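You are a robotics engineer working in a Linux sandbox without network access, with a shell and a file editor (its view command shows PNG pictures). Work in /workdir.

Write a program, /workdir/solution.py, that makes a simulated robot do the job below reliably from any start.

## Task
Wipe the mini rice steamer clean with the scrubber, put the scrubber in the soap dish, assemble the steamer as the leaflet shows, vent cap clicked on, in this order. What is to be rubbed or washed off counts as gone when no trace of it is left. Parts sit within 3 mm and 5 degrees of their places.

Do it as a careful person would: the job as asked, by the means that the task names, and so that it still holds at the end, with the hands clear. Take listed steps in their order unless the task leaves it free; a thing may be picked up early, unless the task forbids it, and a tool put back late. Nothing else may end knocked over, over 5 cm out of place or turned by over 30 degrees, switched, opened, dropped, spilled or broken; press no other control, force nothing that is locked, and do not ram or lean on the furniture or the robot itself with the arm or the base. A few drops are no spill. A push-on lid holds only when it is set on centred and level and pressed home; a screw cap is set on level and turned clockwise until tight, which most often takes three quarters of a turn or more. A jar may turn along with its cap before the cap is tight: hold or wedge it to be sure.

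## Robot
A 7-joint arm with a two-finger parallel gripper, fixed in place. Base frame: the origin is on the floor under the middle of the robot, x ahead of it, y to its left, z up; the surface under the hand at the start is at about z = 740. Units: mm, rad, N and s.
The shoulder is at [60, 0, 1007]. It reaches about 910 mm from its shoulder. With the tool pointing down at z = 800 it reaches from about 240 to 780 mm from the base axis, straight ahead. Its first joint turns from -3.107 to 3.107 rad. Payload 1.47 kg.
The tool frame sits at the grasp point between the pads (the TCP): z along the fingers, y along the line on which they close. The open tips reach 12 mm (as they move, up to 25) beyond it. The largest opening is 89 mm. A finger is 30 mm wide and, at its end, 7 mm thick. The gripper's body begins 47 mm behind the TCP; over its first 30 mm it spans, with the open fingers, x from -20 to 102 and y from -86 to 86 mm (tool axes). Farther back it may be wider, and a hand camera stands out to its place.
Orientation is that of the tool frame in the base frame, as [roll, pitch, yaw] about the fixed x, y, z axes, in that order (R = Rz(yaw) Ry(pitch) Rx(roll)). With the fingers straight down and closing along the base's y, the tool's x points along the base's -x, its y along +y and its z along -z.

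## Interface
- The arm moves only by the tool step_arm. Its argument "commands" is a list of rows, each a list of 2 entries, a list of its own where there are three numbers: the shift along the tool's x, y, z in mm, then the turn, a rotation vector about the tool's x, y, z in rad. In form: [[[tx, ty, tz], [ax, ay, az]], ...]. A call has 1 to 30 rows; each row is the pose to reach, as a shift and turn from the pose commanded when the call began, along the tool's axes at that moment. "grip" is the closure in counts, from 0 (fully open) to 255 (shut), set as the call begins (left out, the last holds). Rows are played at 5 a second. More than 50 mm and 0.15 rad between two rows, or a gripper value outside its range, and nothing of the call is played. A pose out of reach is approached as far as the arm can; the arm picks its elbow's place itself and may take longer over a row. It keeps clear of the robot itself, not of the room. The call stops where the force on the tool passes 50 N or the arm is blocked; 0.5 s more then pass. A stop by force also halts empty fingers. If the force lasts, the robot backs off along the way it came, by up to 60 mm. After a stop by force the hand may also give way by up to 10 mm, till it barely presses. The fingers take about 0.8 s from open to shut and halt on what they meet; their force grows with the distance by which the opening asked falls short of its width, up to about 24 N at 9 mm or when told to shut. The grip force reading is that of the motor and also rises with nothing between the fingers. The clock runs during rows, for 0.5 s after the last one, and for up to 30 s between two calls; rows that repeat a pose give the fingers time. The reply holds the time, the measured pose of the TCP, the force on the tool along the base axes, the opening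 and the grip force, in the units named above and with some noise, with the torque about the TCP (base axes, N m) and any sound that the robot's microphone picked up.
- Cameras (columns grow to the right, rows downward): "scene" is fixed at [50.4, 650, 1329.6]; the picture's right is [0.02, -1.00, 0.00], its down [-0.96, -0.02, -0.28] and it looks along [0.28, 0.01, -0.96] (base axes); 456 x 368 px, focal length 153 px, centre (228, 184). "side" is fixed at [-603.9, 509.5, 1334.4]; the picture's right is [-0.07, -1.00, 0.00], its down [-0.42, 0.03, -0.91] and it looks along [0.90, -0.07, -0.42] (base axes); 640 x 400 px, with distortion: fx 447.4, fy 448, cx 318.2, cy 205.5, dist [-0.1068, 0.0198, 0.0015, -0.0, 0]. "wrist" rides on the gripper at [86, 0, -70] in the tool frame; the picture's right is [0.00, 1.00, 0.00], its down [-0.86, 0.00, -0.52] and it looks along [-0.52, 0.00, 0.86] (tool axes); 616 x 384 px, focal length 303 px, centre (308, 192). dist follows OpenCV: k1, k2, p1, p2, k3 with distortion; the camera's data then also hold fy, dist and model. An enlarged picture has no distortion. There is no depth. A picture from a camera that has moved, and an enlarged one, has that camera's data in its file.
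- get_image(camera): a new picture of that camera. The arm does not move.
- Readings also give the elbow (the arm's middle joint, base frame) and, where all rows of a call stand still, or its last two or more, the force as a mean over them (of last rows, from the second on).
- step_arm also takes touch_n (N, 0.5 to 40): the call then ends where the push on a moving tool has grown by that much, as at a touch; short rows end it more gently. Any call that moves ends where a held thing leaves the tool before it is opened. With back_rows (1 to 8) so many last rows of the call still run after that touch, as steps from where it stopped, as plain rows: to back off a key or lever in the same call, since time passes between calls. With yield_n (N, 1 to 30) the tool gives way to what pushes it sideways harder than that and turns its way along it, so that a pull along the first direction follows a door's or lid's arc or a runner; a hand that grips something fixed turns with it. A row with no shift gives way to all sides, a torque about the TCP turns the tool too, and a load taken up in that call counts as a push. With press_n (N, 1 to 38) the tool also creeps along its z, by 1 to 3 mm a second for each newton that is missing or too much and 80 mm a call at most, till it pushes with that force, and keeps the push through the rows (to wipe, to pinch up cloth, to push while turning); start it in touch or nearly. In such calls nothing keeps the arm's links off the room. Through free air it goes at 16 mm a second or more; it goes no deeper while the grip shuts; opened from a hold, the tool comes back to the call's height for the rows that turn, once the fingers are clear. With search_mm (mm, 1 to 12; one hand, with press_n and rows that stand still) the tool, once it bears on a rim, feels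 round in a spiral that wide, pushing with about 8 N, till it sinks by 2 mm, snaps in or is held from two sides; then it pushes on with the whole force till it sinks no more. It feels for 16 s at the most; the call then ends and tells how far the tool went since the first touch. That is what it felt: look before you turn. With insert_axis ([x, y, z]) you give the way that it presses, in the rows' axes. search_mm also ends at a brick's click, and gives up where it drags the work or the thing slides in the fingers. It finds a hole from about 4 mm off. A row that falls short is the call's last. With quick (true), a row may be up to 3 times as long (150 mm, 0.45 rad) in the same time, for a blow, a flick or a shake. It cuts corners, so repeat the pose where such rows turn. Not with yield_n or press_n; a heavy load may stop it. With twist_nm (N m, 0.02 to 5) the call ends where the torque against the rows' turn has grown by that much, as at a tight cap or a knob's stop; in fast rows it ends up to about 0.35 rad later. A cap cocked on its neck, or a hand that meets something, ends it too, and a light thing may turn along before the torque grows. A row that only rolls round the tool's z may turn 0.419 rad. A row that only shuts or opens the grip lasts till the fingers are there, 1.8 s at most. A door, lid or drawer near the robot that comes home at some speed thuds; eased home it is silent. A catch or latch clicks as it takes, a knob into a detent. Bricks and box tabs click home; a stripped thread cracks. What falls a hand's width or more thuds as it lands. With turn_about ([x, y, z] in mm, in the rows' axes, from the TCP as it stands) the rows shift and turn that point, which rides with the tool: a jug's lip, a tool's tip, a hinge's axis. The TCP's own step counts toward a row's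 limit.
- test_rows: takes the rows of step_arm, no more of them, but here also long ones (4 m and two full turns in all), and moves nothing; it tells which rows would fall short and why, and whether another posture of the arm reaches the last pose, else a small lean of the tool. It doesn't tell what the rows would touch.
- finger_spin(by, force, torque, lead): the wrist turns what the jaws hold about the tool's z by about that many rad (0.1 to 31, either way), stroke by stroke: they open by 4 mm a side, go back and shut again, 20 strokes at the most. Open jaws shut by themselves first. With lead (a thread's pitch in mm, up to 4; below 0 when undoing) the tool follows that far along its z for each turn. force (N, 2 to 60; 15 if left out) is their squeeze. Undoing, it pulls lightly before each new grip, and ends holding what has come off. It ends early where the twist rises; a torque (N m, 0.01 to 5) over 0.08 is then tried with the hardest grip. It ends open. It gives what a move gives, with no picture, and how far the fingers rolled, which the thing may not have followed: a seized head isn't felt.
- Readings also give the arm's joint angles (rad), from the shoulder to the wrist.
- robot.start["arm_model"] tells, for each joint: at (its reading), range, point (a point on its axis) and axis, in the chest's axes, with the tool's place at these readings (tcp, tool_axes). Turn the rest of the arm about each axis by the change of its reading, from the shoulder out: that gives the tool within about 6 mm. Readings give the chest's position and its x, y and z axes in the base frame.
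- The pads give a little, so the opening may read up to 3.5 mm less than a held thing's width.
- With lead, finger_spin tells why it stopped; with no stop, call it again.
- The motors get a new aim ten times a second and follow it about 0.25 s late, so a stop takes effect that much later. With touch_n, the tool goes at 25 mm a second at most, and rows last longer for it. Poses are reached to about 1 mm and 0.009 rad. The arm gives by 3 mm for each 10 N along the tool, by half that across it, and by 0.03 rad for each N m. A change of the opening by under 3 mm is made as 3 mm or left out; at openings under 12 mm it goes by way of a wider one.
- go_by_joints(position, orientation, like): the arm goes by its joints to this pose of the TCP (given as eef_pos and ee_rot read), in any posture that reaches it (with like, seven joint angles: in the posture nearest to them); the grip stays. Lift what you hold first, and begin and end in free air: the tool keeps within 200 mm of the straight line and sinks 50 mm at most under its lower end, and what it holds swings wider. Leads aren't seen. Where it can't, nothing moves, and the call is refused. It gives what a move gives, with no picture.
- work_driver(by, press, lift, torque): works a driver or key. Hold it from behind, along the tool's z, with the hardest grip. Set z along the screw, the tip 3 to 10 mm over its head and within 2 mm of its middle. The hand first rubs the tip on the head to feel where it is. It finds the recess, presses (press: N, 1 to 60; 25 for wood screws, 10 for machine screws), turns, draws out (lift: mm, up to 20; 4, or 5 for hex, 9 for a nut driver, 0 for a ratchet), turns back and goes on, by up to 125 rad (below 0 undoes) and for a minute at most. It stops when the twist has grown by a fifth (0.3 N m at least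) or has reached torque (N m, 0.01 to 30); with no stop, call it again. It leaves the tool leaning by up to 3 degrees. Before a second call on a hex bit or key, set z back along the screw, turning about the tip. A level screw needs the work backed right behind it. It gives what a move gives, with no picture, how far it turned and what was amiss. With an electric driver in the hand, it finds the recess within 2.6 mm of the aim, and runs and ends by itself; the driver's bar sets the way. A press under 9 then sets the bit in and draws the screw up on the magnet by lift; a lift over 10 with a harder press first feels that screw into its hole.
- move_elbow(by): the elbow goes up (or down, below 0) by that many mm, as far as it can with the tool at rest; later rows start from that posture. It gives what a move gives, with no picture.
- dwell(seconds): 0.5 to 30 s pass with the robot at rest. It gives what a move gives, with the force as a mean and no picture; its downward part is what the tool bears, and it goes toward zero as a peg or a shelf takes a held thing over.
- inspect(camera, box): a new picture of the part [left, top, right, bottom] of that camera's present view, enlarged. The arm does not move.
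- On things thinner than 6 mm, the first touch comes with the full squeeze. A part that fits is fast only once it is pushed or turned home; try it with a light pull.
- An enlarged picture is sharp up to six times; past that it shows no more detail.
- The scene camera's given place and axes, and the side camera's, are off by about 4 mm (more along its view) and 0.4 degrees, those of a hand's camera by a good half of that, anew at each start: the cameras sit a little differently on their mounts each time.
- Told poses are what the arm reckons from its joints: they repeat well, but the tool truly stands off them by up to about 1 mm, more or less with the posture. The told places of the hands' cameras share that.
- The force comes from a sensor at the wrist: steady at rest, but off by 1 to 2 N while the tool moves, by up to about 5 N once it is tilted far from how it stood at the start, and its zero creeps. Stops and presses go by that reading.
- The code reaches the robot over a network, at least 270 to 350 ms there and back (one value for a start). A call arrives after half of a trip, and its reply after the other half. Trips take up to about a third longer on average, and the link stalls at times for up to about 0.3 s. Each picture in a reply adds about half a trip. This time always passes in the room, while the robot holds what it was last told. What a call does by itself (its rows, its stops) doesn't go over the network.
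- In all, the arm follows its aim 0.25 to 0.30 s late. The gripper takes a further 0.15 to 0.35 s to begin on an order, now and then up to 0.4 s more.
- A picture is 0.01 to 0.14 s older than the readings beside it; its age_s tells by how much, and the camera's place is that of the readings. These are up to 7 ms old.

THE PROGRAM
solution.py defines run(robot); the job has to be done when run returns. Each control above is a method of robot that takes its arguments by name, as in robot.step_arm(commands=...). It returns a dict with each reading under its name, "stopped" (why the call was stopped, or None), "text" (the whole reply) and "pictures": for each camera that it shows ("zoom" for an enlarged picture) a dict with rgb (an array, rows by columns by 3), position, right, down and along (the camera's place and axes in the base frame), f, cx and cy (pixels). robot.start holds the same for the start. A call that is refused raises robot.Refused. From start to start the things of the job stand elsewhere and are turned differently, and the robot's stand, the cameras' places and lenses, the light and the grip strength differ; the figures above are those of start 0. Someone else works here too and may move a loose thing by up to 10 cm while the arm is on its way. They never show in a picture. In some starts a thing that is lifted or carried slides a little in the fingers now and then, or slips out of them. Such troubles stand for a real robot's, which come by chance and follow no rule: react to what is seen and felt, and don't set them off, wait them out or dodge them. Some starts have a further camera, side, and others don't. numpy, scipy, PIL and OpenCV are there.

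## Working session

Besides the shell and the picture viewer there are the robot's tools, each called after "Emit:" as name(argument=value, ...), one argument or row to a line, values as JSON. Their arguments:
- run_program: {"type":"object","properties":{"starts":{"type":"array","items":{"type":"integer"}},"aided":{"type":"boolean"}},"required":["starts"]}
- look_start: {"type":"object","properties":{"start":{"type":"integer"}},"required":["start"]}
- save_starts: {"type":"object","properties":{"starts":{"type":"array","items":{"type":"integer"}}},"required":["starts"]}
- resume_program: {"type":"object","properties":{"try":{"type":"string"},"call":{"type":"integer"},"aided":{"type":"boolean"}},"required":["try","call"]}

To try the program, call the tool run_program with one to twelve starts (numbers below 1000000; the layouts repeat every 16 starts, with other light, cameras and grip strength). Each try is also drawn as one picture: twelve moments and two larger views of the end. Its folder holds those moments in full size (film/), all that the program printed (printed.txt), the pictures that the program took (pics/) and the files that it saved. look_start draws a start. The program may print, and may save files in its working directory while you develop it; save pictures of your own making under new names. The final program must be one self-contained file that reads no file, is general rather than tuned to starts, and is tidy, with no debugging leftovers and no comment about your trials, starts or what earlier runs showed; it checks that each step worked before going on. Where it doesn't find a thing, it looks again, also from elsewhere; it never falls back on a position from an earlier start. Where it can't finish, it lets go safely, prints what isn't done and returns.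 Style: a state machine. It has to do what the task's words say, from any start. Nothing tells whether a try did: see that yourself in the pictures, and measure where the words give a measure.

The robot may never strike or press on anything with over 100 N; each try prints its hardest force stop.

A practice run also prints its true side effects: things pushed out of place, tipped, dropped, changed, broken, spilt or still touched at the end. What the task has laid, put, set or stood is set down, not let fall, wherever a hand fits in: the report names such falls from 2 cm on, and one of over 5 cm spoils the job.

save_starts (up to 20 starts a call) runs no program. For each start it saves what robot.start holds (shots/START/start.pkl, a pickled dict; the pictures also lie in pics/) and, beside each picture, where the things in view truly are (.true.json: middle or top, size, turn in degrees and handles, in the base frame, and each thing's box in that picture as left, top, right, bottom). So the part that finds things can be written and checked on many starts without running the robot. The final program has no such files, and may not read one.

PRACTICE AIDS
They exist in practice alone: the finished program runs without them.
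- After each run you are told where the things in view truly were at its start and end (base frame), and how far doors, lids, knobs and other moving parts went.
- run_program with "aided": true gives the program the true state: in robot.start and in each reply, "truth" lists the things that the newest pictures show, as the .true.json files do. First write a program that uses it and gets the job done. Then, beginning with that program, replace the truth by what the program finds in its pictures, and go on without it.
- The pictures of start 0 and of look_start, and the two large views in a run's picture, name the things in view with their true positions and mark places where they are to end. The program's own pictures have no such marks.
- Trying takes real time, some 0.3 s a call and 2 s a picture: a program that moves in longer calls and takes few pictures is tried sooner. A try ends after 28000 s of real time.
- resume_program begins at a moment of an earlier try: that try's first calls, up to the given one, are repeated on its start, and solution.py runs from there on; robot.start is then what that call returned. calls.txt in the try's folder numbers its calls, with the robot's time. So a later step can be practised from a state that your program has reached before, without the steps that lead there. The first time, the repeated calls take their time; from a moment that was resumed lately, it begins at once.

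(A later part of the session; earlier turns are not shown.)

```bash
cd /workdir; sed -n '/== place vent cap/,/== pick drip/p' runs/012_start0/log.txt | cut -c1-250; sed -n '/== place pot/,/== pick basket/p' runs/012_start0/log.txt | cut -c1-200 | tail -14;  sed -n '/== pick sealing/,/== pick lid/p' runs/012_start0/log.txt | cut -c1-200 | grep -v dwell
```

```text
== place vent cap call 332
  333 577s step_arm {'commands': 9} [409.4, 502.0, 1002.2] F [-0.5, 0.2, -0.2] M [-0.02, -0.07, 0.01] gap 37.8 gf 24.2   
  334 579s step_arm {'commands': 2} [421.6, 518.4, 976.1] F [-0.6, 0.1, -0.1] M [0.0, -0.1, 0.02] gap 37.8 gf 23.8   
  335 580s dwell {'seconds': 0.5} [421.2, 518.2, 976.0] F [-0.6, 0.3, -0.2] M [-0.04, -0.1, 0.01] gap 37.8 gf 23.8   
  336 inspect {'camera': 'wrist', 'box': [127, 39, 447, 338]}
FIT 070_measure_base_lid 0.87 n92 [394.1 485.8 871.6] y-38.8 t0.0 d [ 0.2  0.3 -0.1] [0. 0. 0.] T [398.0, 491.0, 903.0] y-39.0 t0 z[871.0, 934.0]
  337 inspect {'camera': 'wrist', 'box': [207, 165, 400, 363]}
FIT 071_measure_held_cap 1.00 n180 [421.1 518.  943. ] y36.2 t0.3 d [-0.4 -0.   0.2] [-0.1 -0.3  0. ] T [421.0, 518.0, 956.0] y171.0 t0 z[943.0, 970.0]
  338 582s step_arm {'commands': 2} [419.3, 518.3, 956.3] F [-0.5, 0.3, 0.1] M [-0.04, -0.07, 0.0] gap 37.8 gf 24.0   
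  339 584s dwell {'seconds': 0.5} [419.4, 518.2, 956.5] F [-0.5, 0.4, 0.2] M [-0.05, -0.07, 0.01] gap 37.8 gf 23.9   
  340 inspect {'camera': 'wrist', 'box': [207, 166, 400, 363]}
FIT 072_measure_held_cap 0.99 n179 [419.2 518.2 923.5] y36.2 t0.2 d [-0.  -0.  -0.1] [ 0.  -0.1 -0. ] T [419.0, 519.0, 937.0] y171.0 t0 z[923.0, 950.0]
  341 get_image {'camera': 'wrist'}
FIT 073_measure_base_lid 0.84 n88 [393.8 485.5 871.5] y-38.8 t0.0 d [-0.4 -0.3 -0.1] [0. 0. 0.] T [398.0, 491.0, 903.0] y-39.0 t0 z[871.0, 934.0]
  342 587s step_arm {'commands': 9, 'touch_n': 4} [420.4, 518.1, 935.7] F [-1.0, -0.3, 0.8] M [-0.02, -0.13, 0.01] gap 37.8 gf 23.7 q [ 0.73  0.61  0.34  1.32 -0.19  1.24 -0.09] STOP stopped in row 9: the force on the tool changed by as much as was a
>> vent cap: short by 1.2
  343 589s step_arm {'commands': 4, 'grip': 112} [420.4, 518.1, 935.8] F [-0.8, 0.2, -0.1] M [-0.02, -0.12, 0.01] gap 49.9 gf 0.0   
== push vent cap call 343
  344 591s step_arm {'commands': 1} [420.0, 518.1, 959.5] F [-0.7, 0.1, -0.2] M [-0.01, -0.1, 0.01] gap 49.9 gf 0.1   
  345 594s step_arm {'commands': 4, 'grip': 221} [420.1, 518.4, 960.6] F [-0.9, 0.2, -0.4] M [-0.03, -0.14, 0.01] gap 12.1 gf 0.1   
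  346 599s step_arm {'commands': 19, 'touch_n': 30} [420.4, 518.8, 953.2] F [-5.4, -7.2, 26.7] M [-0.41, 0.2, 0.01] gap 12.5 gf 0.9   heard: snap
== check vent cap call 346
  347 600s step_arm {'commands': 2} [420.7, 518.6, 986.5] F [-1.2, 0.0, -0.6] M [0.01, -0.19, 0.0] gap 12.1 gf 0.1   
!! Trouble('the arm did not get through')
>> check (vent cap): the arm did not get through
== recover vent cap call 347
  348 602s step_arm {'commands': 4, 'grip': 112} [420.6, 518.8, 986.5] F [-0.7, 0.2, -0.5] M [-0.01, -0.11, 0.0] gap 49.9 gf 0.2   
  349 604s step_arm {'commands': 1} [420.5, 518.7, 993.3] F [-0.7, -0.3, -0.1] M [0.05, -0.11, 0.0] gap 49.9 gf 0.1   
  350 605s step_arm {'commands': 1} [409.2, 501.2, 991.6] F [-0.4, -0.2, -0.2] M [0.04, -0.07, 0.0] gap 49.9 gf 0.0   
== choose vent cap call 350
== pick vent cap call 350
  351 609s step_arm {'commands': 4, 'grip': 89} [409.2, 501.3, 991.5] F [-0.4, 0.0, -0.4] M [0.01, -0.07, 0.0] gap 58.1 gf 0.1   
  352 611s step_arm {'commands': 3} [408.5, 502.0, 1035.8] F [-1.0, 0.3, -0.6] M [-0.04, -0.14, 0.0] gap 58.1 gf 0.0   
  353 612s step_arm {'commands': 1} [420.3, 519.2, 1036.5] F [-0.2, 0.5, 0.2] M [-0.06, -0.03, 0.0] gap 58.1 gf 0.1   
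  354 613s dwell {'seconds': 0.5} [420.2, 518.9, 1036.3] F [-0.7, -0.1, -0.1] M [0.02, -0.1, 0.01] gap 58.1 gf 0.1   
  355 inspect {'camera': 'wrist', 'box': [246, 94, 368, 221]}
FIT 074_pick_cap 1.00 n264 [420.2 518.3 901.9] y36.2 t0.2 d [ 0.   0.2 -0.8] [0. 0. 0.] T [420.0, 518.0, 915.0] y171.0 t0 z[901.0, 928.0]
  356 616s step_arm {'commands': 3} [420.2, 518.1, 961.5] F [-0.6, 0.3, -0.4] M [-0.03, -0.08, 0.01] gap 58.1 gf 0.0   
  357 617s dwell {'seconds': 0.5} [420.2, 518.1, 961.6] F [-0.7, 0.4, -0.4] M [-0.06, -0.1, 0.01] gap 58.1 gf 0.1   
  358 inspect {'camera': 'wrist', 'box': [236, 151, 372, 294]}
FIT 075_pick_cap 1.00 n248 [420.1 518.  901.4] y36.2 t0.2 d [-0.1 -0.3 -0.5] [0. 0. 0.] T [420.0, 518.0, 915.0] y171.0 t0 z[901.0, 928.0]
FIT 076_pick_cap 1.00 n504 [420.1 518.1 901.5] y36.2 t0.2 d [0.  0.1 0.1] [0. 0. 0.] T [420.0, 518.0, 915.0] y171.0 t0 z[901.0, 928.0]
  359 621s step_arm {'commands': 7, 'touch_n': 5} [420.5, 518.3, 935.3] F [-0.5, -0.1, 0.1] M [0.02, -0.07, 0.01] gap 58.1 gf 0.0   
  360 624s step_arm {'commands': 4, 'grip': 255} [420.4, 518.3, 934.9] F [-0.7, -0.2, -0.2] M [0.04, -0.11, 0.0] gap 37.8 gf 23.8   
  361 625s step_arm {'commands': 4} [420.8, 518.4, 965.3] F [-0.3, -0.3, -2.5] M [0.12, -0.1, 0.0] gap 37.8 gf 23.4   
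  362 626s step_arm {'commands': 2} [420.0, 518.4, 1002.3] F [-0.7, 0.2, -2.2] M [0.05, -0.16, 0.0] gap 37.8 gf 23.9   
  363 628s step_arm {'commands': 1} [410.0, 501.6, 1003.5] F [-0.7, 0.4, -1.8] M [0.0, -0.15, 0.0] gap 37.8 gf 23.2   
== place vent cap call 363
  364 629s step_arm {'commands': 3} [408.9, 502.3, 1003.0] F [-0.4, 0.2, -2.1] M [0.05, -0.1, 0.0] gap 37.8 gf 23.5   
  365 630s step_arm {'commands': 2} [419.8, 518.9, 976.6] F [-0.3, -0.4, -2.2] M [0.14, -0.08, 0.0] gap 37.8 gf 24.0   
  366 632s dwell {'seconds': 0.5} [419.5, 518.5, 976.2] F [-0.3, 0.1, -2.5] M [0.07, -0.07, 0.01] gap 37.8 gf 23.5   
  367 inspect {'camera': 'wrist', 'box': [129, 39, 449, 338]}
FIT 077_measure_base_lid 0.30 n91 [396.4 483.6 871.6] y-37.5 t0.0 d [ 2.6 -1.9  0.1] [0.  0.  1.2] T [405.0, 486.0, 944.0] y-24.0 t0 z[911.0, 976.0]
  368 inspect {'camera': 'wrist', 'box': [207, 166, 400, 362]}
FIT 078_measure_held_cap 0.97 n182 [419.3 518.2 942.7] y51.6 t0.1 d [-0.2 -0.   0.2] [-0.1 -0.   0. ] T [419.0, 518.0, 956.0] y-174.0 t0 z[942.0, 970.0]
  369 634s step_arm {'commands': 2} [420.7, 518.2, 956.4] F [-0.5, -0.1, -2.3] M [0.08, -0.11, 0.01] gap 37.8 gf 23.4   
  370 635s dwell {'seconds': 0.5} [420.7, 518.5, 956.9] F [-0.5, 0.2, -2.3] M [0.05, -0.11, 0.0] gap 37.8 gf 23.5   
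  371 inspect {'camera': 'wrist', 'box': [208, 166, 399, 362]}
FIT 079_measure_held_cap 0.95 n182 [420.5 518.2 923.4] y51.1 t0.1 d [-0.  0.  0.] [-0.  0. -0.] T [421.0, 518.0, 937.0] y-174.0 t0 z[923.0, 950.0]
  372 get_image {'camera': 'wrist'}
FIT 080_measure_base_lid 0.22 n86 [393.8 485.7 871.9] y-38.8 t0.0 d [0.  0.2 0.3] [ 0.  0. -0.] T [406.0, 487.0, 924.0] y-24.0 t0 z[892.0, 957.0]
  373 638s step_arm {'commands': 9, 'touch_n': 4} [420.2, 518.5, 947.0] F [-0.6, -0.4, -2.2] M [0.14, -0.12, 0.0] gap 37.8 gf 24.1 q [ 0.73  0.6   0.34  1.3  -0.19  1.27 -0.09] STOP stopped in row 6: the force on the tool changed by as much as was as
>> vent cap: short by 11.9
!! Trouble('it meets something on the way in')
>> place (vent cap): it meets something on the way in
== recover vent cap call 373
  374 640s step_arm {'commands': 3} [419.8, 518.5, 1001.9] F [-0.5, 0.0, -2.2] M [0.08, -0.1, 0.01] gap 37.8 gf 23.8   
  375 641s step_arm {'commands': 1} [409.8, 502.7, 1004.5] F [-0.5, -0.5, -1.9] M [0.15, -0.11, -0.01] gap 37.8 gf 23.8   
== place vent cap call 375
  376 642s step_arm {'commands': 2} [420.0, 518.3, 976.2] F [-0.9, 0.0, -2.4] M [0.08, -0.16, 0.01] gap 37.8 gf 23.7   
  377 644s dwell {'seconds': 0.5} [419.7, 518.1, 976.3] F [-1.0, -0.1, -2.4] M [0.1, -0.17, 0.0] gap 37.8 gf 23.4   
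  378 inspect {'camera': 'wrist', 'box': [129, 38, 449, 337]}
FIT 081_measure_base_lid 0.29 n92 [396.3 483.6 871.5] y-37.5 t0.0 d [ 2.5 -2.   0. ] [0.  0.  1.2] T [405.0, 486.0, 943.0] y-24.0 t2 z[908.0, 978.0]
  379 inspect {'camera': 'wrist', 'box': [208, 166, 399, 362]}
FIT 082_measure_held_cap 0.97 n179 [420.6 520.  944.3] y51.0 t2.6 d [ 2.5  0.1 -1.5] [-0.2  2.5 -0. ] T [420.0, 518.0, 956.0] y-174.0 t2 z[942.0, 970.0]
  380 646s step_arm {'commands': 3} [420.0, 517.9, 955.3] F [-0.6, 0.0, -2.0] M [0.1, -0.14, 0.02] gap 37.8 gf 23.8   
  381 648s dwell {'seconds': 0.5} [419.7, 517.4, 955.6] F [-0.8, 0.0, -2.3] M [0.08, -0.15, 0.01] gap 37.8 gf 23.6   
  382 inspect {'camera': 'wrist', 'box': [206, 163, 401, 362]}
FIT 083_measure_held_cap 0.98 n182 [419.  515.9 922.2] y51.5 t1.3 d [-2.1 -0.1  1.5] [ 0.1 -1.1  0. ] T [419.0, 516.0, 935.0] y-174.0 t1 z[921.0, 949.0]
  383 get_image {'camera': 'wrist'}
FIT 084_measure_base_lid 0.20 n87 [393.9 485.4 871.5] y-38.8 t0.0 d [ 0.2 -0.1 -0.1] [0. 0. 0.] T [405.0, 484.0, 924.0] y-24.0 t1 z[890.0, 957.0]
  384 650s step_arm {'commands': 1} [421.1, 519.0, 956.2] F [-0.6, -0.1, -1.9] M [0.1, -0.12, 0.0] gap 37.8 gf 23.5   
  385 651s dwell {'seconds': 0.5} [420.9, 519.1, 956.5] F [-0.7, -0.3, -1.8] M [0.13, -0.14, 0.01] gap 37.8 gf 23.8   
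  386 653s step_arm {'commands': 9, 'touch_n': 4} [420.5, 519.2, 946.5] F [-0.8, -0.4, -0.9] M [0.12, -0.15, -0.01] gap 37.8 gf 24.0 q [ 0.74  0.63  0.33  1.25 -0.2   1.31 -0.08] STOP stopped in row 6: the force on the tool changed by as much as was 
>> vent cap: short by 11.5
!! Trouble('it meets something on the way in')
>> place (vent cap): it meets something on the way in
== recover vent cap call 386
  387 654s step_arm {'commands': 3} [419.5, 519.2, 1001.4] F [-0.4, 0.0, -2.4] M [0.07, -0.1, 0.01] gap 37.8 gf 23.5   
  388 656s step_arm {'commands': 1} [409.8, 501.9, 1004.5] F [-0.3, 0.1, -2.4] M [0.07, -0.07, 0.0] gap 37.8 gf 23.9   
== place vent cap call 388
  389 657s step_arm {'commands': 2} [420.4, 519.9, 975.9] F [-0.6, 0.0, -1.9] M [0.08, -0.13, 0.01] gap 37.8 gf 23.6   
  390 658s dwell {'seconds': 0.5} [420.3, 519.6, 975.9] F [-0.8, 0.0, -2.1] M [0.08, -0.15, 0.0] gap 37.8 gf 23.5   
  391 inspect {'camera': 'wrist', 'box': [129, 37, 449, 336]}
FIT 085_measure_base_lid 0.30 n89 [396.1 483.8 871.5] y-37.7 t0.0 d [ 2.4 -1.7 -0. ] [0.  0.  1.1] T [406.0, 488.0, 943.0] y-24.0 t2 z[908.0, 978.0]
  392 inspect {'camera': 'wrist', 'box': [208, 166, 399, 361]}
FIT 086_measure_held_cap 0.94 n178 [420.8 521.2 943.8] y51.5 t2.7 d [ 2.5 -0.1 -1.5] [-0.   2.6 -0. ] T [420.0, 519.0, 956.0] y-174.0 t2 z[941.0, 970.0]
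  393 661s step_arm {'commands': 3} [420.7, 518.2, 956.0] F [-0.7, 0.2, -2.6] M [0.07, -0.14, 0.01] gap 37.8 gf 23.9   
  394 662s dwell {'seconds': 0.5} [420.7, 517.9, 955.6] F [-0.8, -0.1, -2.3] M [0.09, -0.14, 0.01] gap 37.8 gf 24.1   
  395 inspect {'camera': 'wrist', 'box': [205, 163, 401, 361]}
FIT 087_measure_held_cap 0.97 n178 [420.9 518.1 923.5] y51.0 t0.4 d [0.  0.2 0. ] [-0.3  0.1  0. ] T [420.0, 517.0, 935.0] y-175.0 t1 z[922.0, 949.0]
  396 get_image {'camera': 'wrist'}
FIT 088_measure_base_lid 0.30 n84 [393.6 486.2 871.5] y-38.6 t0.0 d [-0.2  0.6 -0.1] [0.  0.  0.2] T [405.0, 485.0, 924.0] y-25.0 t1 z[891.0, 957.0]
  397 665s step_arm {'commands': 9, 'touch_n': 4} [420.1, 518.1, 947.4] F [-0.9, -0.3, -2.0] M [0.12, -0.17, 0.01] gap 37.4 gf 24.1 q [ 0.76  0.68  0.33  1.16 -0.21  1.4  -0.08] STOP stopped in row 5: the force on the tool changed by as much as was a
>> vent cap: short by 13.7
!! Trouble('it meets something on the way in')
>> place (vent cap): it meets something on the way in
== recover vent cap call 397
  398 666s step_arm {'commands': 3} [420.2, 518.0, 1002.3] F [-0.8, 0.1, -1.6] M [0.08, -0.15, 0.01] gap 37.4 gf 23.6   
  399 668s step_arm {'commands': 1} [409.0, 501.5, 1001.7] F [-0.7, 0.0, -2.0] M [0.07, -0.14, 0.0] gap 37.4 gf 23.7   
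== place vent cap call 399
  400 670s step_arm {'commands': 6} [407.9, 501.9, 1001.6] F [-1.3, 0.0, -2.4] M [0.05, -0.23, 0.0] gap 37.4 gf 24.1   
  401 671s step_arm {'commands': 2} [420.7, 517.7, 975.0] F [-0.9, 0.2, -1.7] M [0.03, -0.2, 0.01] gap 37.4 gf 23.8   
  402 672s dwell {'seconds': 0.5} [420.5, 517.5, 974.8] F [-0.6, -0.2, -2.3] M [0.09, -0.15, 0.01] gap 37.4 gf 23.7   
  403 inspect {'camera': 'wrist', 'box': [161, 22, 488, 328]}
FIT 089_measure_base_lid 0.23 n88 [392.9 486.3 871.6] y-37.3 t0.0 d [-0.8  0.7  0.1] [0.  0.  1.5] T [391.0, 497.0, 942.0] y-55.0 t1 z[908.0, 976.0]
  404 inspect {'camera': 'wrist', 'box': [206, 163, 401, 361]}
FIT 090_measure_held_cap 0.96 n168 [419.1 516.7 941.4] y21.2 t1.6 d [-1.4 -0.1  1.3] [-0.   1.9 -0. ] T [419.0, 517.0, 955.0] y155.0 t1 z[941.0, 969.0]
  405 674s step_arm {'commands': 2} [421.6, 519.9, 956.9] F [-1.5, 0.0, -2.2] M [0.07, -0.24, 0.02] gap 37.4 gf 23.5   
  406 676s dwell {'seconds': 0.5} [422.1, 519.4, 956.8] F [-1.0, 0.3, -2.3] M [0.01, -0.21, 0.02] gap 37.4 gf 23.8   
  407 inspect {'camera': 'wrist', 'box': [208, 166, 399, 359]}
FIT 091_measure_held_cap 0.96 n167 [420.  518.2 923.5] y21.2 t0.2 d [ 0. -0. -0.] [ 0.   0.1 -0. ] T [420.0, 518.0, 937.0] y155.0 t0 z[923.0, 950.0]
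  408 get_image {'camera': 'wrist'}
FIT 092_measure_base_lid 0.17 n82 [393.6 485.8 871.5] y-38.7 t0.0 d [-0.2  0.3 -0.1] [0. 0. 0.] T [392.0, 498.0, 925.0] y-55.0 t0 z[893.0, 957.0]
  409 679s step_arm {'commands': 9, 'touch_n': 4} [422.1, 520.2, 946.3] F [-0.8, 0.0, -1.3] M [0.1, -0.16, 0.02] gap 37.4 gf 24.0 q [ 0.8   0.71  0.25  1.09 -0.12  1.45  0.39] STOP stopped in row 6: the force on the tool changed by as much as was ask
>> vent cap: short by 11.5
!! Trouble('it meets something on the way in')
>> place (vent cap): it meets something on the way in
== recover vent cap call 409
  410 681s step_arm {'commands': 3} [421.5, 520.0, 1002.6] F [-0.9, 0.2, -2.1] M [0.03, -0.2, 0.01] gap 37.4 gf 23.9   
  411 682s step_arm {'commands': 1} [411.5, 504.1, 1002.9] F [-1.1, -0.1, -2.4] M [0.06, -0.21, 0.01] gap 37.4 gf 23.6   
== place vent cap call 411
  412 683s step_arm {'commands': 2} [421.8, 519.6, 975.7] F [-0.7, 0.2, -2.4] M [0.02, -0.16, 0.01] gap 37.4 gf 23.8   
  413 684s dwell {'seconds': 0.5} [421.8, 519.3, 975.8] F [-0.6, -0.1, -2.3] M [0.06, -0.16, 0.0] gap 37.4 gf 23.6   
  414 inspect {'camera': 'wrist', 'box': [163, 22, 489, 325]}
FIT 093_measure_base_lid 0.22 n92 [393.4 485.6 871.5] y-39.5 t0.0 d [-0.3  0.1 -0. ] [ 0.   0.  -0.7] T [391.0, 498.0, 943.0] y-55.0 t2 z[908.0, 978.0]
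  415 inspect {'camera': 'wrist', 'box': [208, 166, 399, 359]}
FIT 094_measure_held_cap 0.97 n165 [422.1 519.9 944. ] y21.1 t3.1 d [ 2.8 -0.  -1.8] [-0.2  2.9  0. ] T [420.0, 518.0, 956.0] y155.0 t2 z[942.0, 970.0]
  416 687s step_arm {'commands': 3} [421.1, 517.7, 955.4] F [-0.8, 0.0, -2.0] M [0.06, -0.18, 0.02] gap 37.4 gf 24.1   
  417 688s dwell {'seconds': 0.5} [421.2, 517.7, 955.5] F [-0.9, 0.0, -2.3] M [0.05, -0.2, 0.02] gap 37.4 gf 23.7   
  418 inspect {'camera': 'wrist', 'box': [205, 162, 400, 358]}
FIT 095_measure_held_cap 0.96 n167 [418.  515.8 922.4] y21.1 t1.0 d [-2.3  0.   1.7] [ 0.3 -0.8 -0. ] T [418.0, 516.0, 935.0] y155.0 t2 z[921.0, 950.0]
  419 get_image {'camera': 'wrist'}
FIT 096_measure_base_lid 0.29 n89 [393.8 486.1 871.5] y-38.9 t0.0 d [ 0.1  0.6 -0.1] [ 0.   0.  -0.1] T [389.0, 496.0, 924.0] y-55.0 t1 z[890.0, 959.0]
  420 690s step_arm {'commands': 1} [422.9, 520.7, 956.5] F [-0.3, -0.1, -2.4] M [0.06, -0.1, 0.01] gap 37.4 gf 23.9   
  421 692s dwell {'seconds': 0.5} [422.9, 520.7, 956.3] F [-0.8, 0.1, -2.2] M [0.04, -0.17, 0.02] gap 37.4 gf 23.7   
  422 693s step_arm {'commands': 1} [422.3, 519.4, 956.6] F [-0.4, 0.1, -1.9] M [0.04, -0.13, 0.0] gap 37.4 gf 23.2   
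  423 694s dwell {'seconds': 0.5} [422.2, 519.3, 956.6] F [-0.4, 0.0, -2.1] M [0.06, -0.12, 0.0] gap 37.4 gf 23.8   
  424 696s step_arm {'commands': 9, 'touch_n': 4} [422.6, 520.1, 946.1] F [-0.8, 0.2, -2.2] M [0.02, -0.17, 0.01] gap 37.4 gf 23.2 q [ 0.81  0.76  0.25  1.   -0.11  1.51  0.38] STOP stopped in row 6: the force on the tool changed by as much as was as
>> vent cap: short by 11.4
!! Trouble('it meets something on the way in')
>> place (vent cap): it meets something on the way in
== recover vent cap call 424
  425 698s step_arm {'commands': 3} [422.5, 519.3, 1002.5] F [-1.0, 0.2, -2.5] M [0.02, -0.21, 0.01] gap 37.4 gf 23.3   
  426 699s step_arm {'commands': 1} [411.1, 504.0, 1003.6] F [-0.6, 0.1, -2.1] M [0.02, -0.15, 0.01] gap 37.4 gf 23.5   
== place vent cap call 426
  427 702s step_arm {'commands': 12} [409.0, 505.3, 1002.8] F [-0.9, 0.1, -2.4] M [0.08, -0.13, 0.02] gap 37.4 gf 23.9   
  428 703s step_arm {'commands': 2} [419.7, 521.8, 976.4] F [-0.3, 0.2, -2.1] M [0.07, -0.04, 0.01] gap 37.4 gf 23.6   
  429 705s dwell {'seconds': 0.5} [419.8, 521.4, 976.0] F [-0.7, 0.3, -2.0] M [0.05, -0.11, 0.02] gap 37.4 gf 23.9   
  430 inspect {'camera': 'wrist', 'box': [86, 19, 433, 315]}
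FIT 097_measure_base_lid 0.24 n100 [396.2 484.8 871.7] y-37.6 t0.0 d [ 2.4 -0.7  0.1] [0.  0.  1.2] T [423.0, 484.0, 943.0] y5.0 t2 z[908.0, 978.0]
  431 inspect {'camera': 'wrist', 'box': [208, 166, 399, 358]}
FIT 098_measure_held_cap 0.98 n165 [419.6 521.6 944.4] y81.1 t3.4 d [ 3.1  0.1 -2. ] [ 0.2  3.4 -0. ] T [420.0, 519.0, 956.0] y-145.0 t2 z[942.0, 970.0]
  432 707s step_arm {'commands': 3} [419.5, 519.8, 955.2] F [-0.4, 0.2, -1.9] M [0.06, -0.04, 0.01] gap 37.4 gf 24.2   
  433 709s dwell {'seconds': 0.5} [419.6, 519.8, 954.3] F [-0.4, 0.4, -1.9] M [0.04, -0.05, 0.01] gap 37.4 gf 23.8   
  434 inspect {'camera': 'wrist', 'box': [206, 162, 401, 357]}
FIT 099_measure_held_cap 0.98 n165 [419.9 518.3 922.8] y81.4 t0.3 d [ 0. -0.  0.] [ 0. -0. -0.] T [420.0, 516.0, 935.0] y-145.0 t1 z[921.0, 949.0]
  435 get_image {'camera': 'wrist'}
FIT 100_measure_base_lid 0.25 n83 [393.7 484.9 871.5] y-38.5 t0.0 d [-0.1 -0.6 -0.1] [0.  0.  0.2] T [423.0, 481.0, 924.0] y5.0 t1 z[889.0, 958.0]
  436 711s step_arm {'commands': 9, 'touch_n': 4} [419.7, 519.8, 947.2] F [-0.2, -0.3, -2.0] M [0.14, -0.02, 0.01] gap 37.4 gf 23.6 q [ 0.84  0.81  0.35  0.93 -0.36  1.6  -0.56] STOP stopped in row 5: the force on the tool changed by as much as was a
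>> vent cap: short by 14.1
!! Trouble('it meets something on the way in')
>> place (vent cap): it meets something on the way in
== give_up vent cap call 436
>> Not done: vent cap, drip cup, paddle holder, paddle
  199 363s step_arm {'commands': 1} [455.9, 457.6, 974.5] F [-0.2, -0.1, -2.0] M [-0.02, -0.15, 0.0] gap 10.1 gf 23.8   
  200 364s dwell {'seconds': 0.5} [455.9, 457.9, 975.0] F [-0.1, -0.1, -2.0] M [-0.02, -0.12, 0.0] gap 10.1 gf 23.9   
  201 371s step_arm {'commands': 30, 'touch_n': 4} [457.1, 457.8, 889.0] F [-0.3, -0.2, 1.3] M [-0.03, -0.1, 0.0] gap 10.1 gf 23.9   
  202 372s step_arm {'commands': 1, 'touch_n': 4} [456.5, 457.2, 888.8] F [-0.5, 0.1, -1.3] M [-0.04, -0.12, 0.01] gap 10.1 gf 23.8 q [ 0.7   0.55  0.18  1.52 -0.05  1.1  -0.26] STOP stopped in row 1:
>> pot: short by 0.3
  203 374s step_arm {'commands': 4, 'grip': 190} [456.6, 457.6, 889.2] F [-1.7, 0.5, 1.0] M [0.08, -0.06, 0.02] gap 22.2 gf 0.0   
== check pot call 203
  204 376s step_arm {'commands': 2} [456.7, 457.5, 943.6] F [-0.2, -0.3, 0.0] M [0.05, -0.02, -0.01] gap 22.6 gf 0.1   
  205 377s dwell {'seconds': 0.5} [456.8, 457.8, 943.9] F [-0.5, -0.2, -0.3] M [0.03, -0.08, -0.01] gap 22.6 gf 0.0   
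  206 inspect {'camera': 'wrist', 'box': [24, 19, 338, 299]}
FIT 034_check_pot 0.96 n186 [394.4 486.3 786.7] y-9.7 t0.2 d [1.2 0.3 0.6] [ 0.1  0.2 -0.2] T [394.0, 487.0, 829.0] y125.0 t0 z[786.0, 873.0]
>> pot: [ 0.72  1.03 45.83] [ 0.06  0.21 -0.18] 0.9623655913978495
== choose pot call 206
== pick basket call 206
== pick sealing ring call 233
  234 422s step_arm {'commands': 4, 'grip': 168} [394.1, 486.1, 937.2] F [-0.9, -0.2, -0.2] M [0.03, -0.13, 0.0] gap 31.2 gf 0.0   
  235 423s step_arm {'commands': 1} [394.1, 485.7, 950.1] F [-0.4, 0.1, -0.2] M [-0.02, -0.07, 0.0] gap 31.2 gf 0.0   
  236 425s step_arm {'commands': 6} [546.6, 368.5, 951.6] F [-1.0, 0.0, -0.3] M [0.01, -0.14, 0.0] gap 31.2 gf 0.1   
  237 427s step_arm {'commands': 3} [579.9, 391.8, 879.5] F [-0.9, -0.1, -0.6] M [0.02, -0.13, 0.0] gap 31.2 gf 0.1   
  239 inspect {'camera': 'wrist', 'box': [266, 0, 593, 278]}
FIT 043_pick_ring 1.00 n203 [619.  320.5 744.3] y0.0 t0.0 d [-0.2 -2.2 -1.9] [0. 0. 0.] T [619.0, 320.0, 752.0] y-46.0 t0 z[744.0, 760.0]
  240 430s step_arm {'commands': 3} [579.9, 390.4, 797.7] F [-0.6, -0.2, 0.4] M [0.03, -0.1, 0.0] gap 31.2 gf 0.0   
  242 get_image {'camera': 'wrist'}
FIT 044_pick_ring 1.00 n121 [619.  320.3 744. ] y0.0 t0.0 d [ 0.1 -0.2 -0.3] [0. 0. 0.] T [619.0, 320.0, 752.0] y-46.0 t0 z[744.0, 760.0]
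FIT 045_pick_ring 1.00 n324 [619.  320.4 744.1] y0.0 t0.0 d [-0.   0.1  0.1] [0. 0. 0.] T [619.0, 320.0, 752.0] y-46.0 t0 z[744.0, 760.0]
  243 433s step_arm {'commands': 1} [578.4, 389.1, 796.4] F [-0.9, -0.2, -0.2] M [0.04, -0.14, 0.0] gap 31.2 gf 0.1   
  245 435s step_arm {'commands': 1} [579.4, 390.2, 797.3] F [-0.8, 0.0, -0.1] M [-0.01, -0.12, 0.0] gap 31.2 gf 0.0   
  247 438s step_arm {'commands': 5, 'touch_n': 5} [578.9, 389.3, 777.4] F [-0.9, -0.1, -0.1] M [0.02, -0.14, 0.01] gap 31.2 gf 0.1   
  248 441s step_arm {'commands': 4, 'grip': 255} [578.8, 389.1, 778.0] F [-0.5, -0.3, 0.0] M [0.11, -0.12, 0.01] gap 10.5 gf 24.3   
  249 442s step_arm {'commands': 4} [578.5, 390.1, 807.4] F [-0.6, -0.1, -0.9] M [0.06, -0.08, -0.01] gap 10.5 gf 23.6   
  250 445s step_arm {'commands': 8} [578.1, 389.8, 959.5] F [-0.5, -0.1, -1.1] M [0.06, -0.06, 0.0] gap 10.1 gf 23.9   
  251 446s step_arm {'commands': 2} [545.9, 366.0, 960.5] F [-0.9, -0.3, -1.0] M [0.07, -0.09, 0.0] gap 10.1 gf 23.5   
== place sealing ring call 251
  252 449s step_arm {'commands': 9} [321.4, 518.5, 960.3] F [-0.2, -0.3, -0.3] M [0.06, 0.01, 0.01] gap 10.1 gf 23.8   
  253 450s step_arm {'commands': 1} [320.2, 518.6, 934.3] F [-0.7, 0.3, -1.6] M [-0.01, -0.05, 0.01] gap 10.1 gf 23.9   
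  255 inspect {'camera': 'wrist', 'box': [234, 0, 616, 316]}
FIT 046_measure_base_steamer 0.93 n70 [393.  486.5 740.8] y-39.4 t0.0 d [-0.1  0.5 -0. ] [0.  0.  0.1] T [396.0, 485.0, 812.0] y-40.0 t0 z[740.0, 884.0]
  256 get_image {'camera': 'wrist'}
FIT 047_measure_held_ring 0.94 n85 [393.2 486.2 898.5] y35.5 t1.5 d [ 0.3 -0.1  2.9] [1.8 0.  0. ] T [394.0, 486.0, 907.0] y-10.0 t1 z[897.0, 917.0]
  257 454s step_arm {'commands': 2} [318.7, 519.5, 916.5] F [-0.8, -0.1, -0.6] M [0.05, -0.07, 0.01] gap 10.1 gf 24.4   
  259 get_image {'camera': 'wrist'}
FIT 048_measure_held_ring 0.91 n85 [392.8 486.5 882.8] y35.5 t0.2 d [0. 0. 0.] [-0.1  0.1 -0. ] T [393.0, 486.0, 891.0] y-10.0 t0 z[882.0, 899.0]
  260 get_image {'camera': 'wrist'}
FIT 049_measure_base_steamer 0.93 n58 [393.1 486.5 741.1] y-39.3 t0.0 d [ 0.1 -0.   0.3] [0.  0.  0.1] T [396.0, 485.0, 812.0] y-40.0 t0 z[740.0, 884.0]
  261 458s step_arm {'commands': 9, 'touch_n': 4} [319.4, 519.8, 900.8] F [-0.5, -0.3, 0.0] M [0.08, -0.06, 0.01] gap 10.1 gf 24.1 q [ 0.87  0.44  0.3   1.67 -0.19  1.06  0.09] STOP stopped in row 8: 
>> sealing ring: short by 5.2
  262 460s step_arm {'commands': 4, 'grip': 190} [319.5, 519.9, 901.0] F [-0.8, 0.2, -0.3] M [-0.01, -0.11, 0.01] gap 22.2 gf 0.1   
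== check sealing ring call 262
  263 462s step_arm {'commands': 2} [319.1, 519.2, 956.3] F [-0.6, -0.4, -0.7] M [0.06, -0.09, 0.0] gap 22.2 gf 0.1   
  265 inspect {'camera': 'wrist', 'box': [276, 0, 616, 302]}
FIT 050_check_ring 0.98 n138 [392.5 487.1 862.4] y35.8 t0.1 d [-0.6  0.6  0.8] [0.1 0.  0.1] T [392.0, 486.0, 870.0] y-10.0 t0 z[862.0, 878.0]
>> sealing ring: [ -0.84   0.06 121.32] [ 0.09 -0.06  0.1 ] 0.9782608695652174
== choose sealing ring call 265
== pick lid call 265
```

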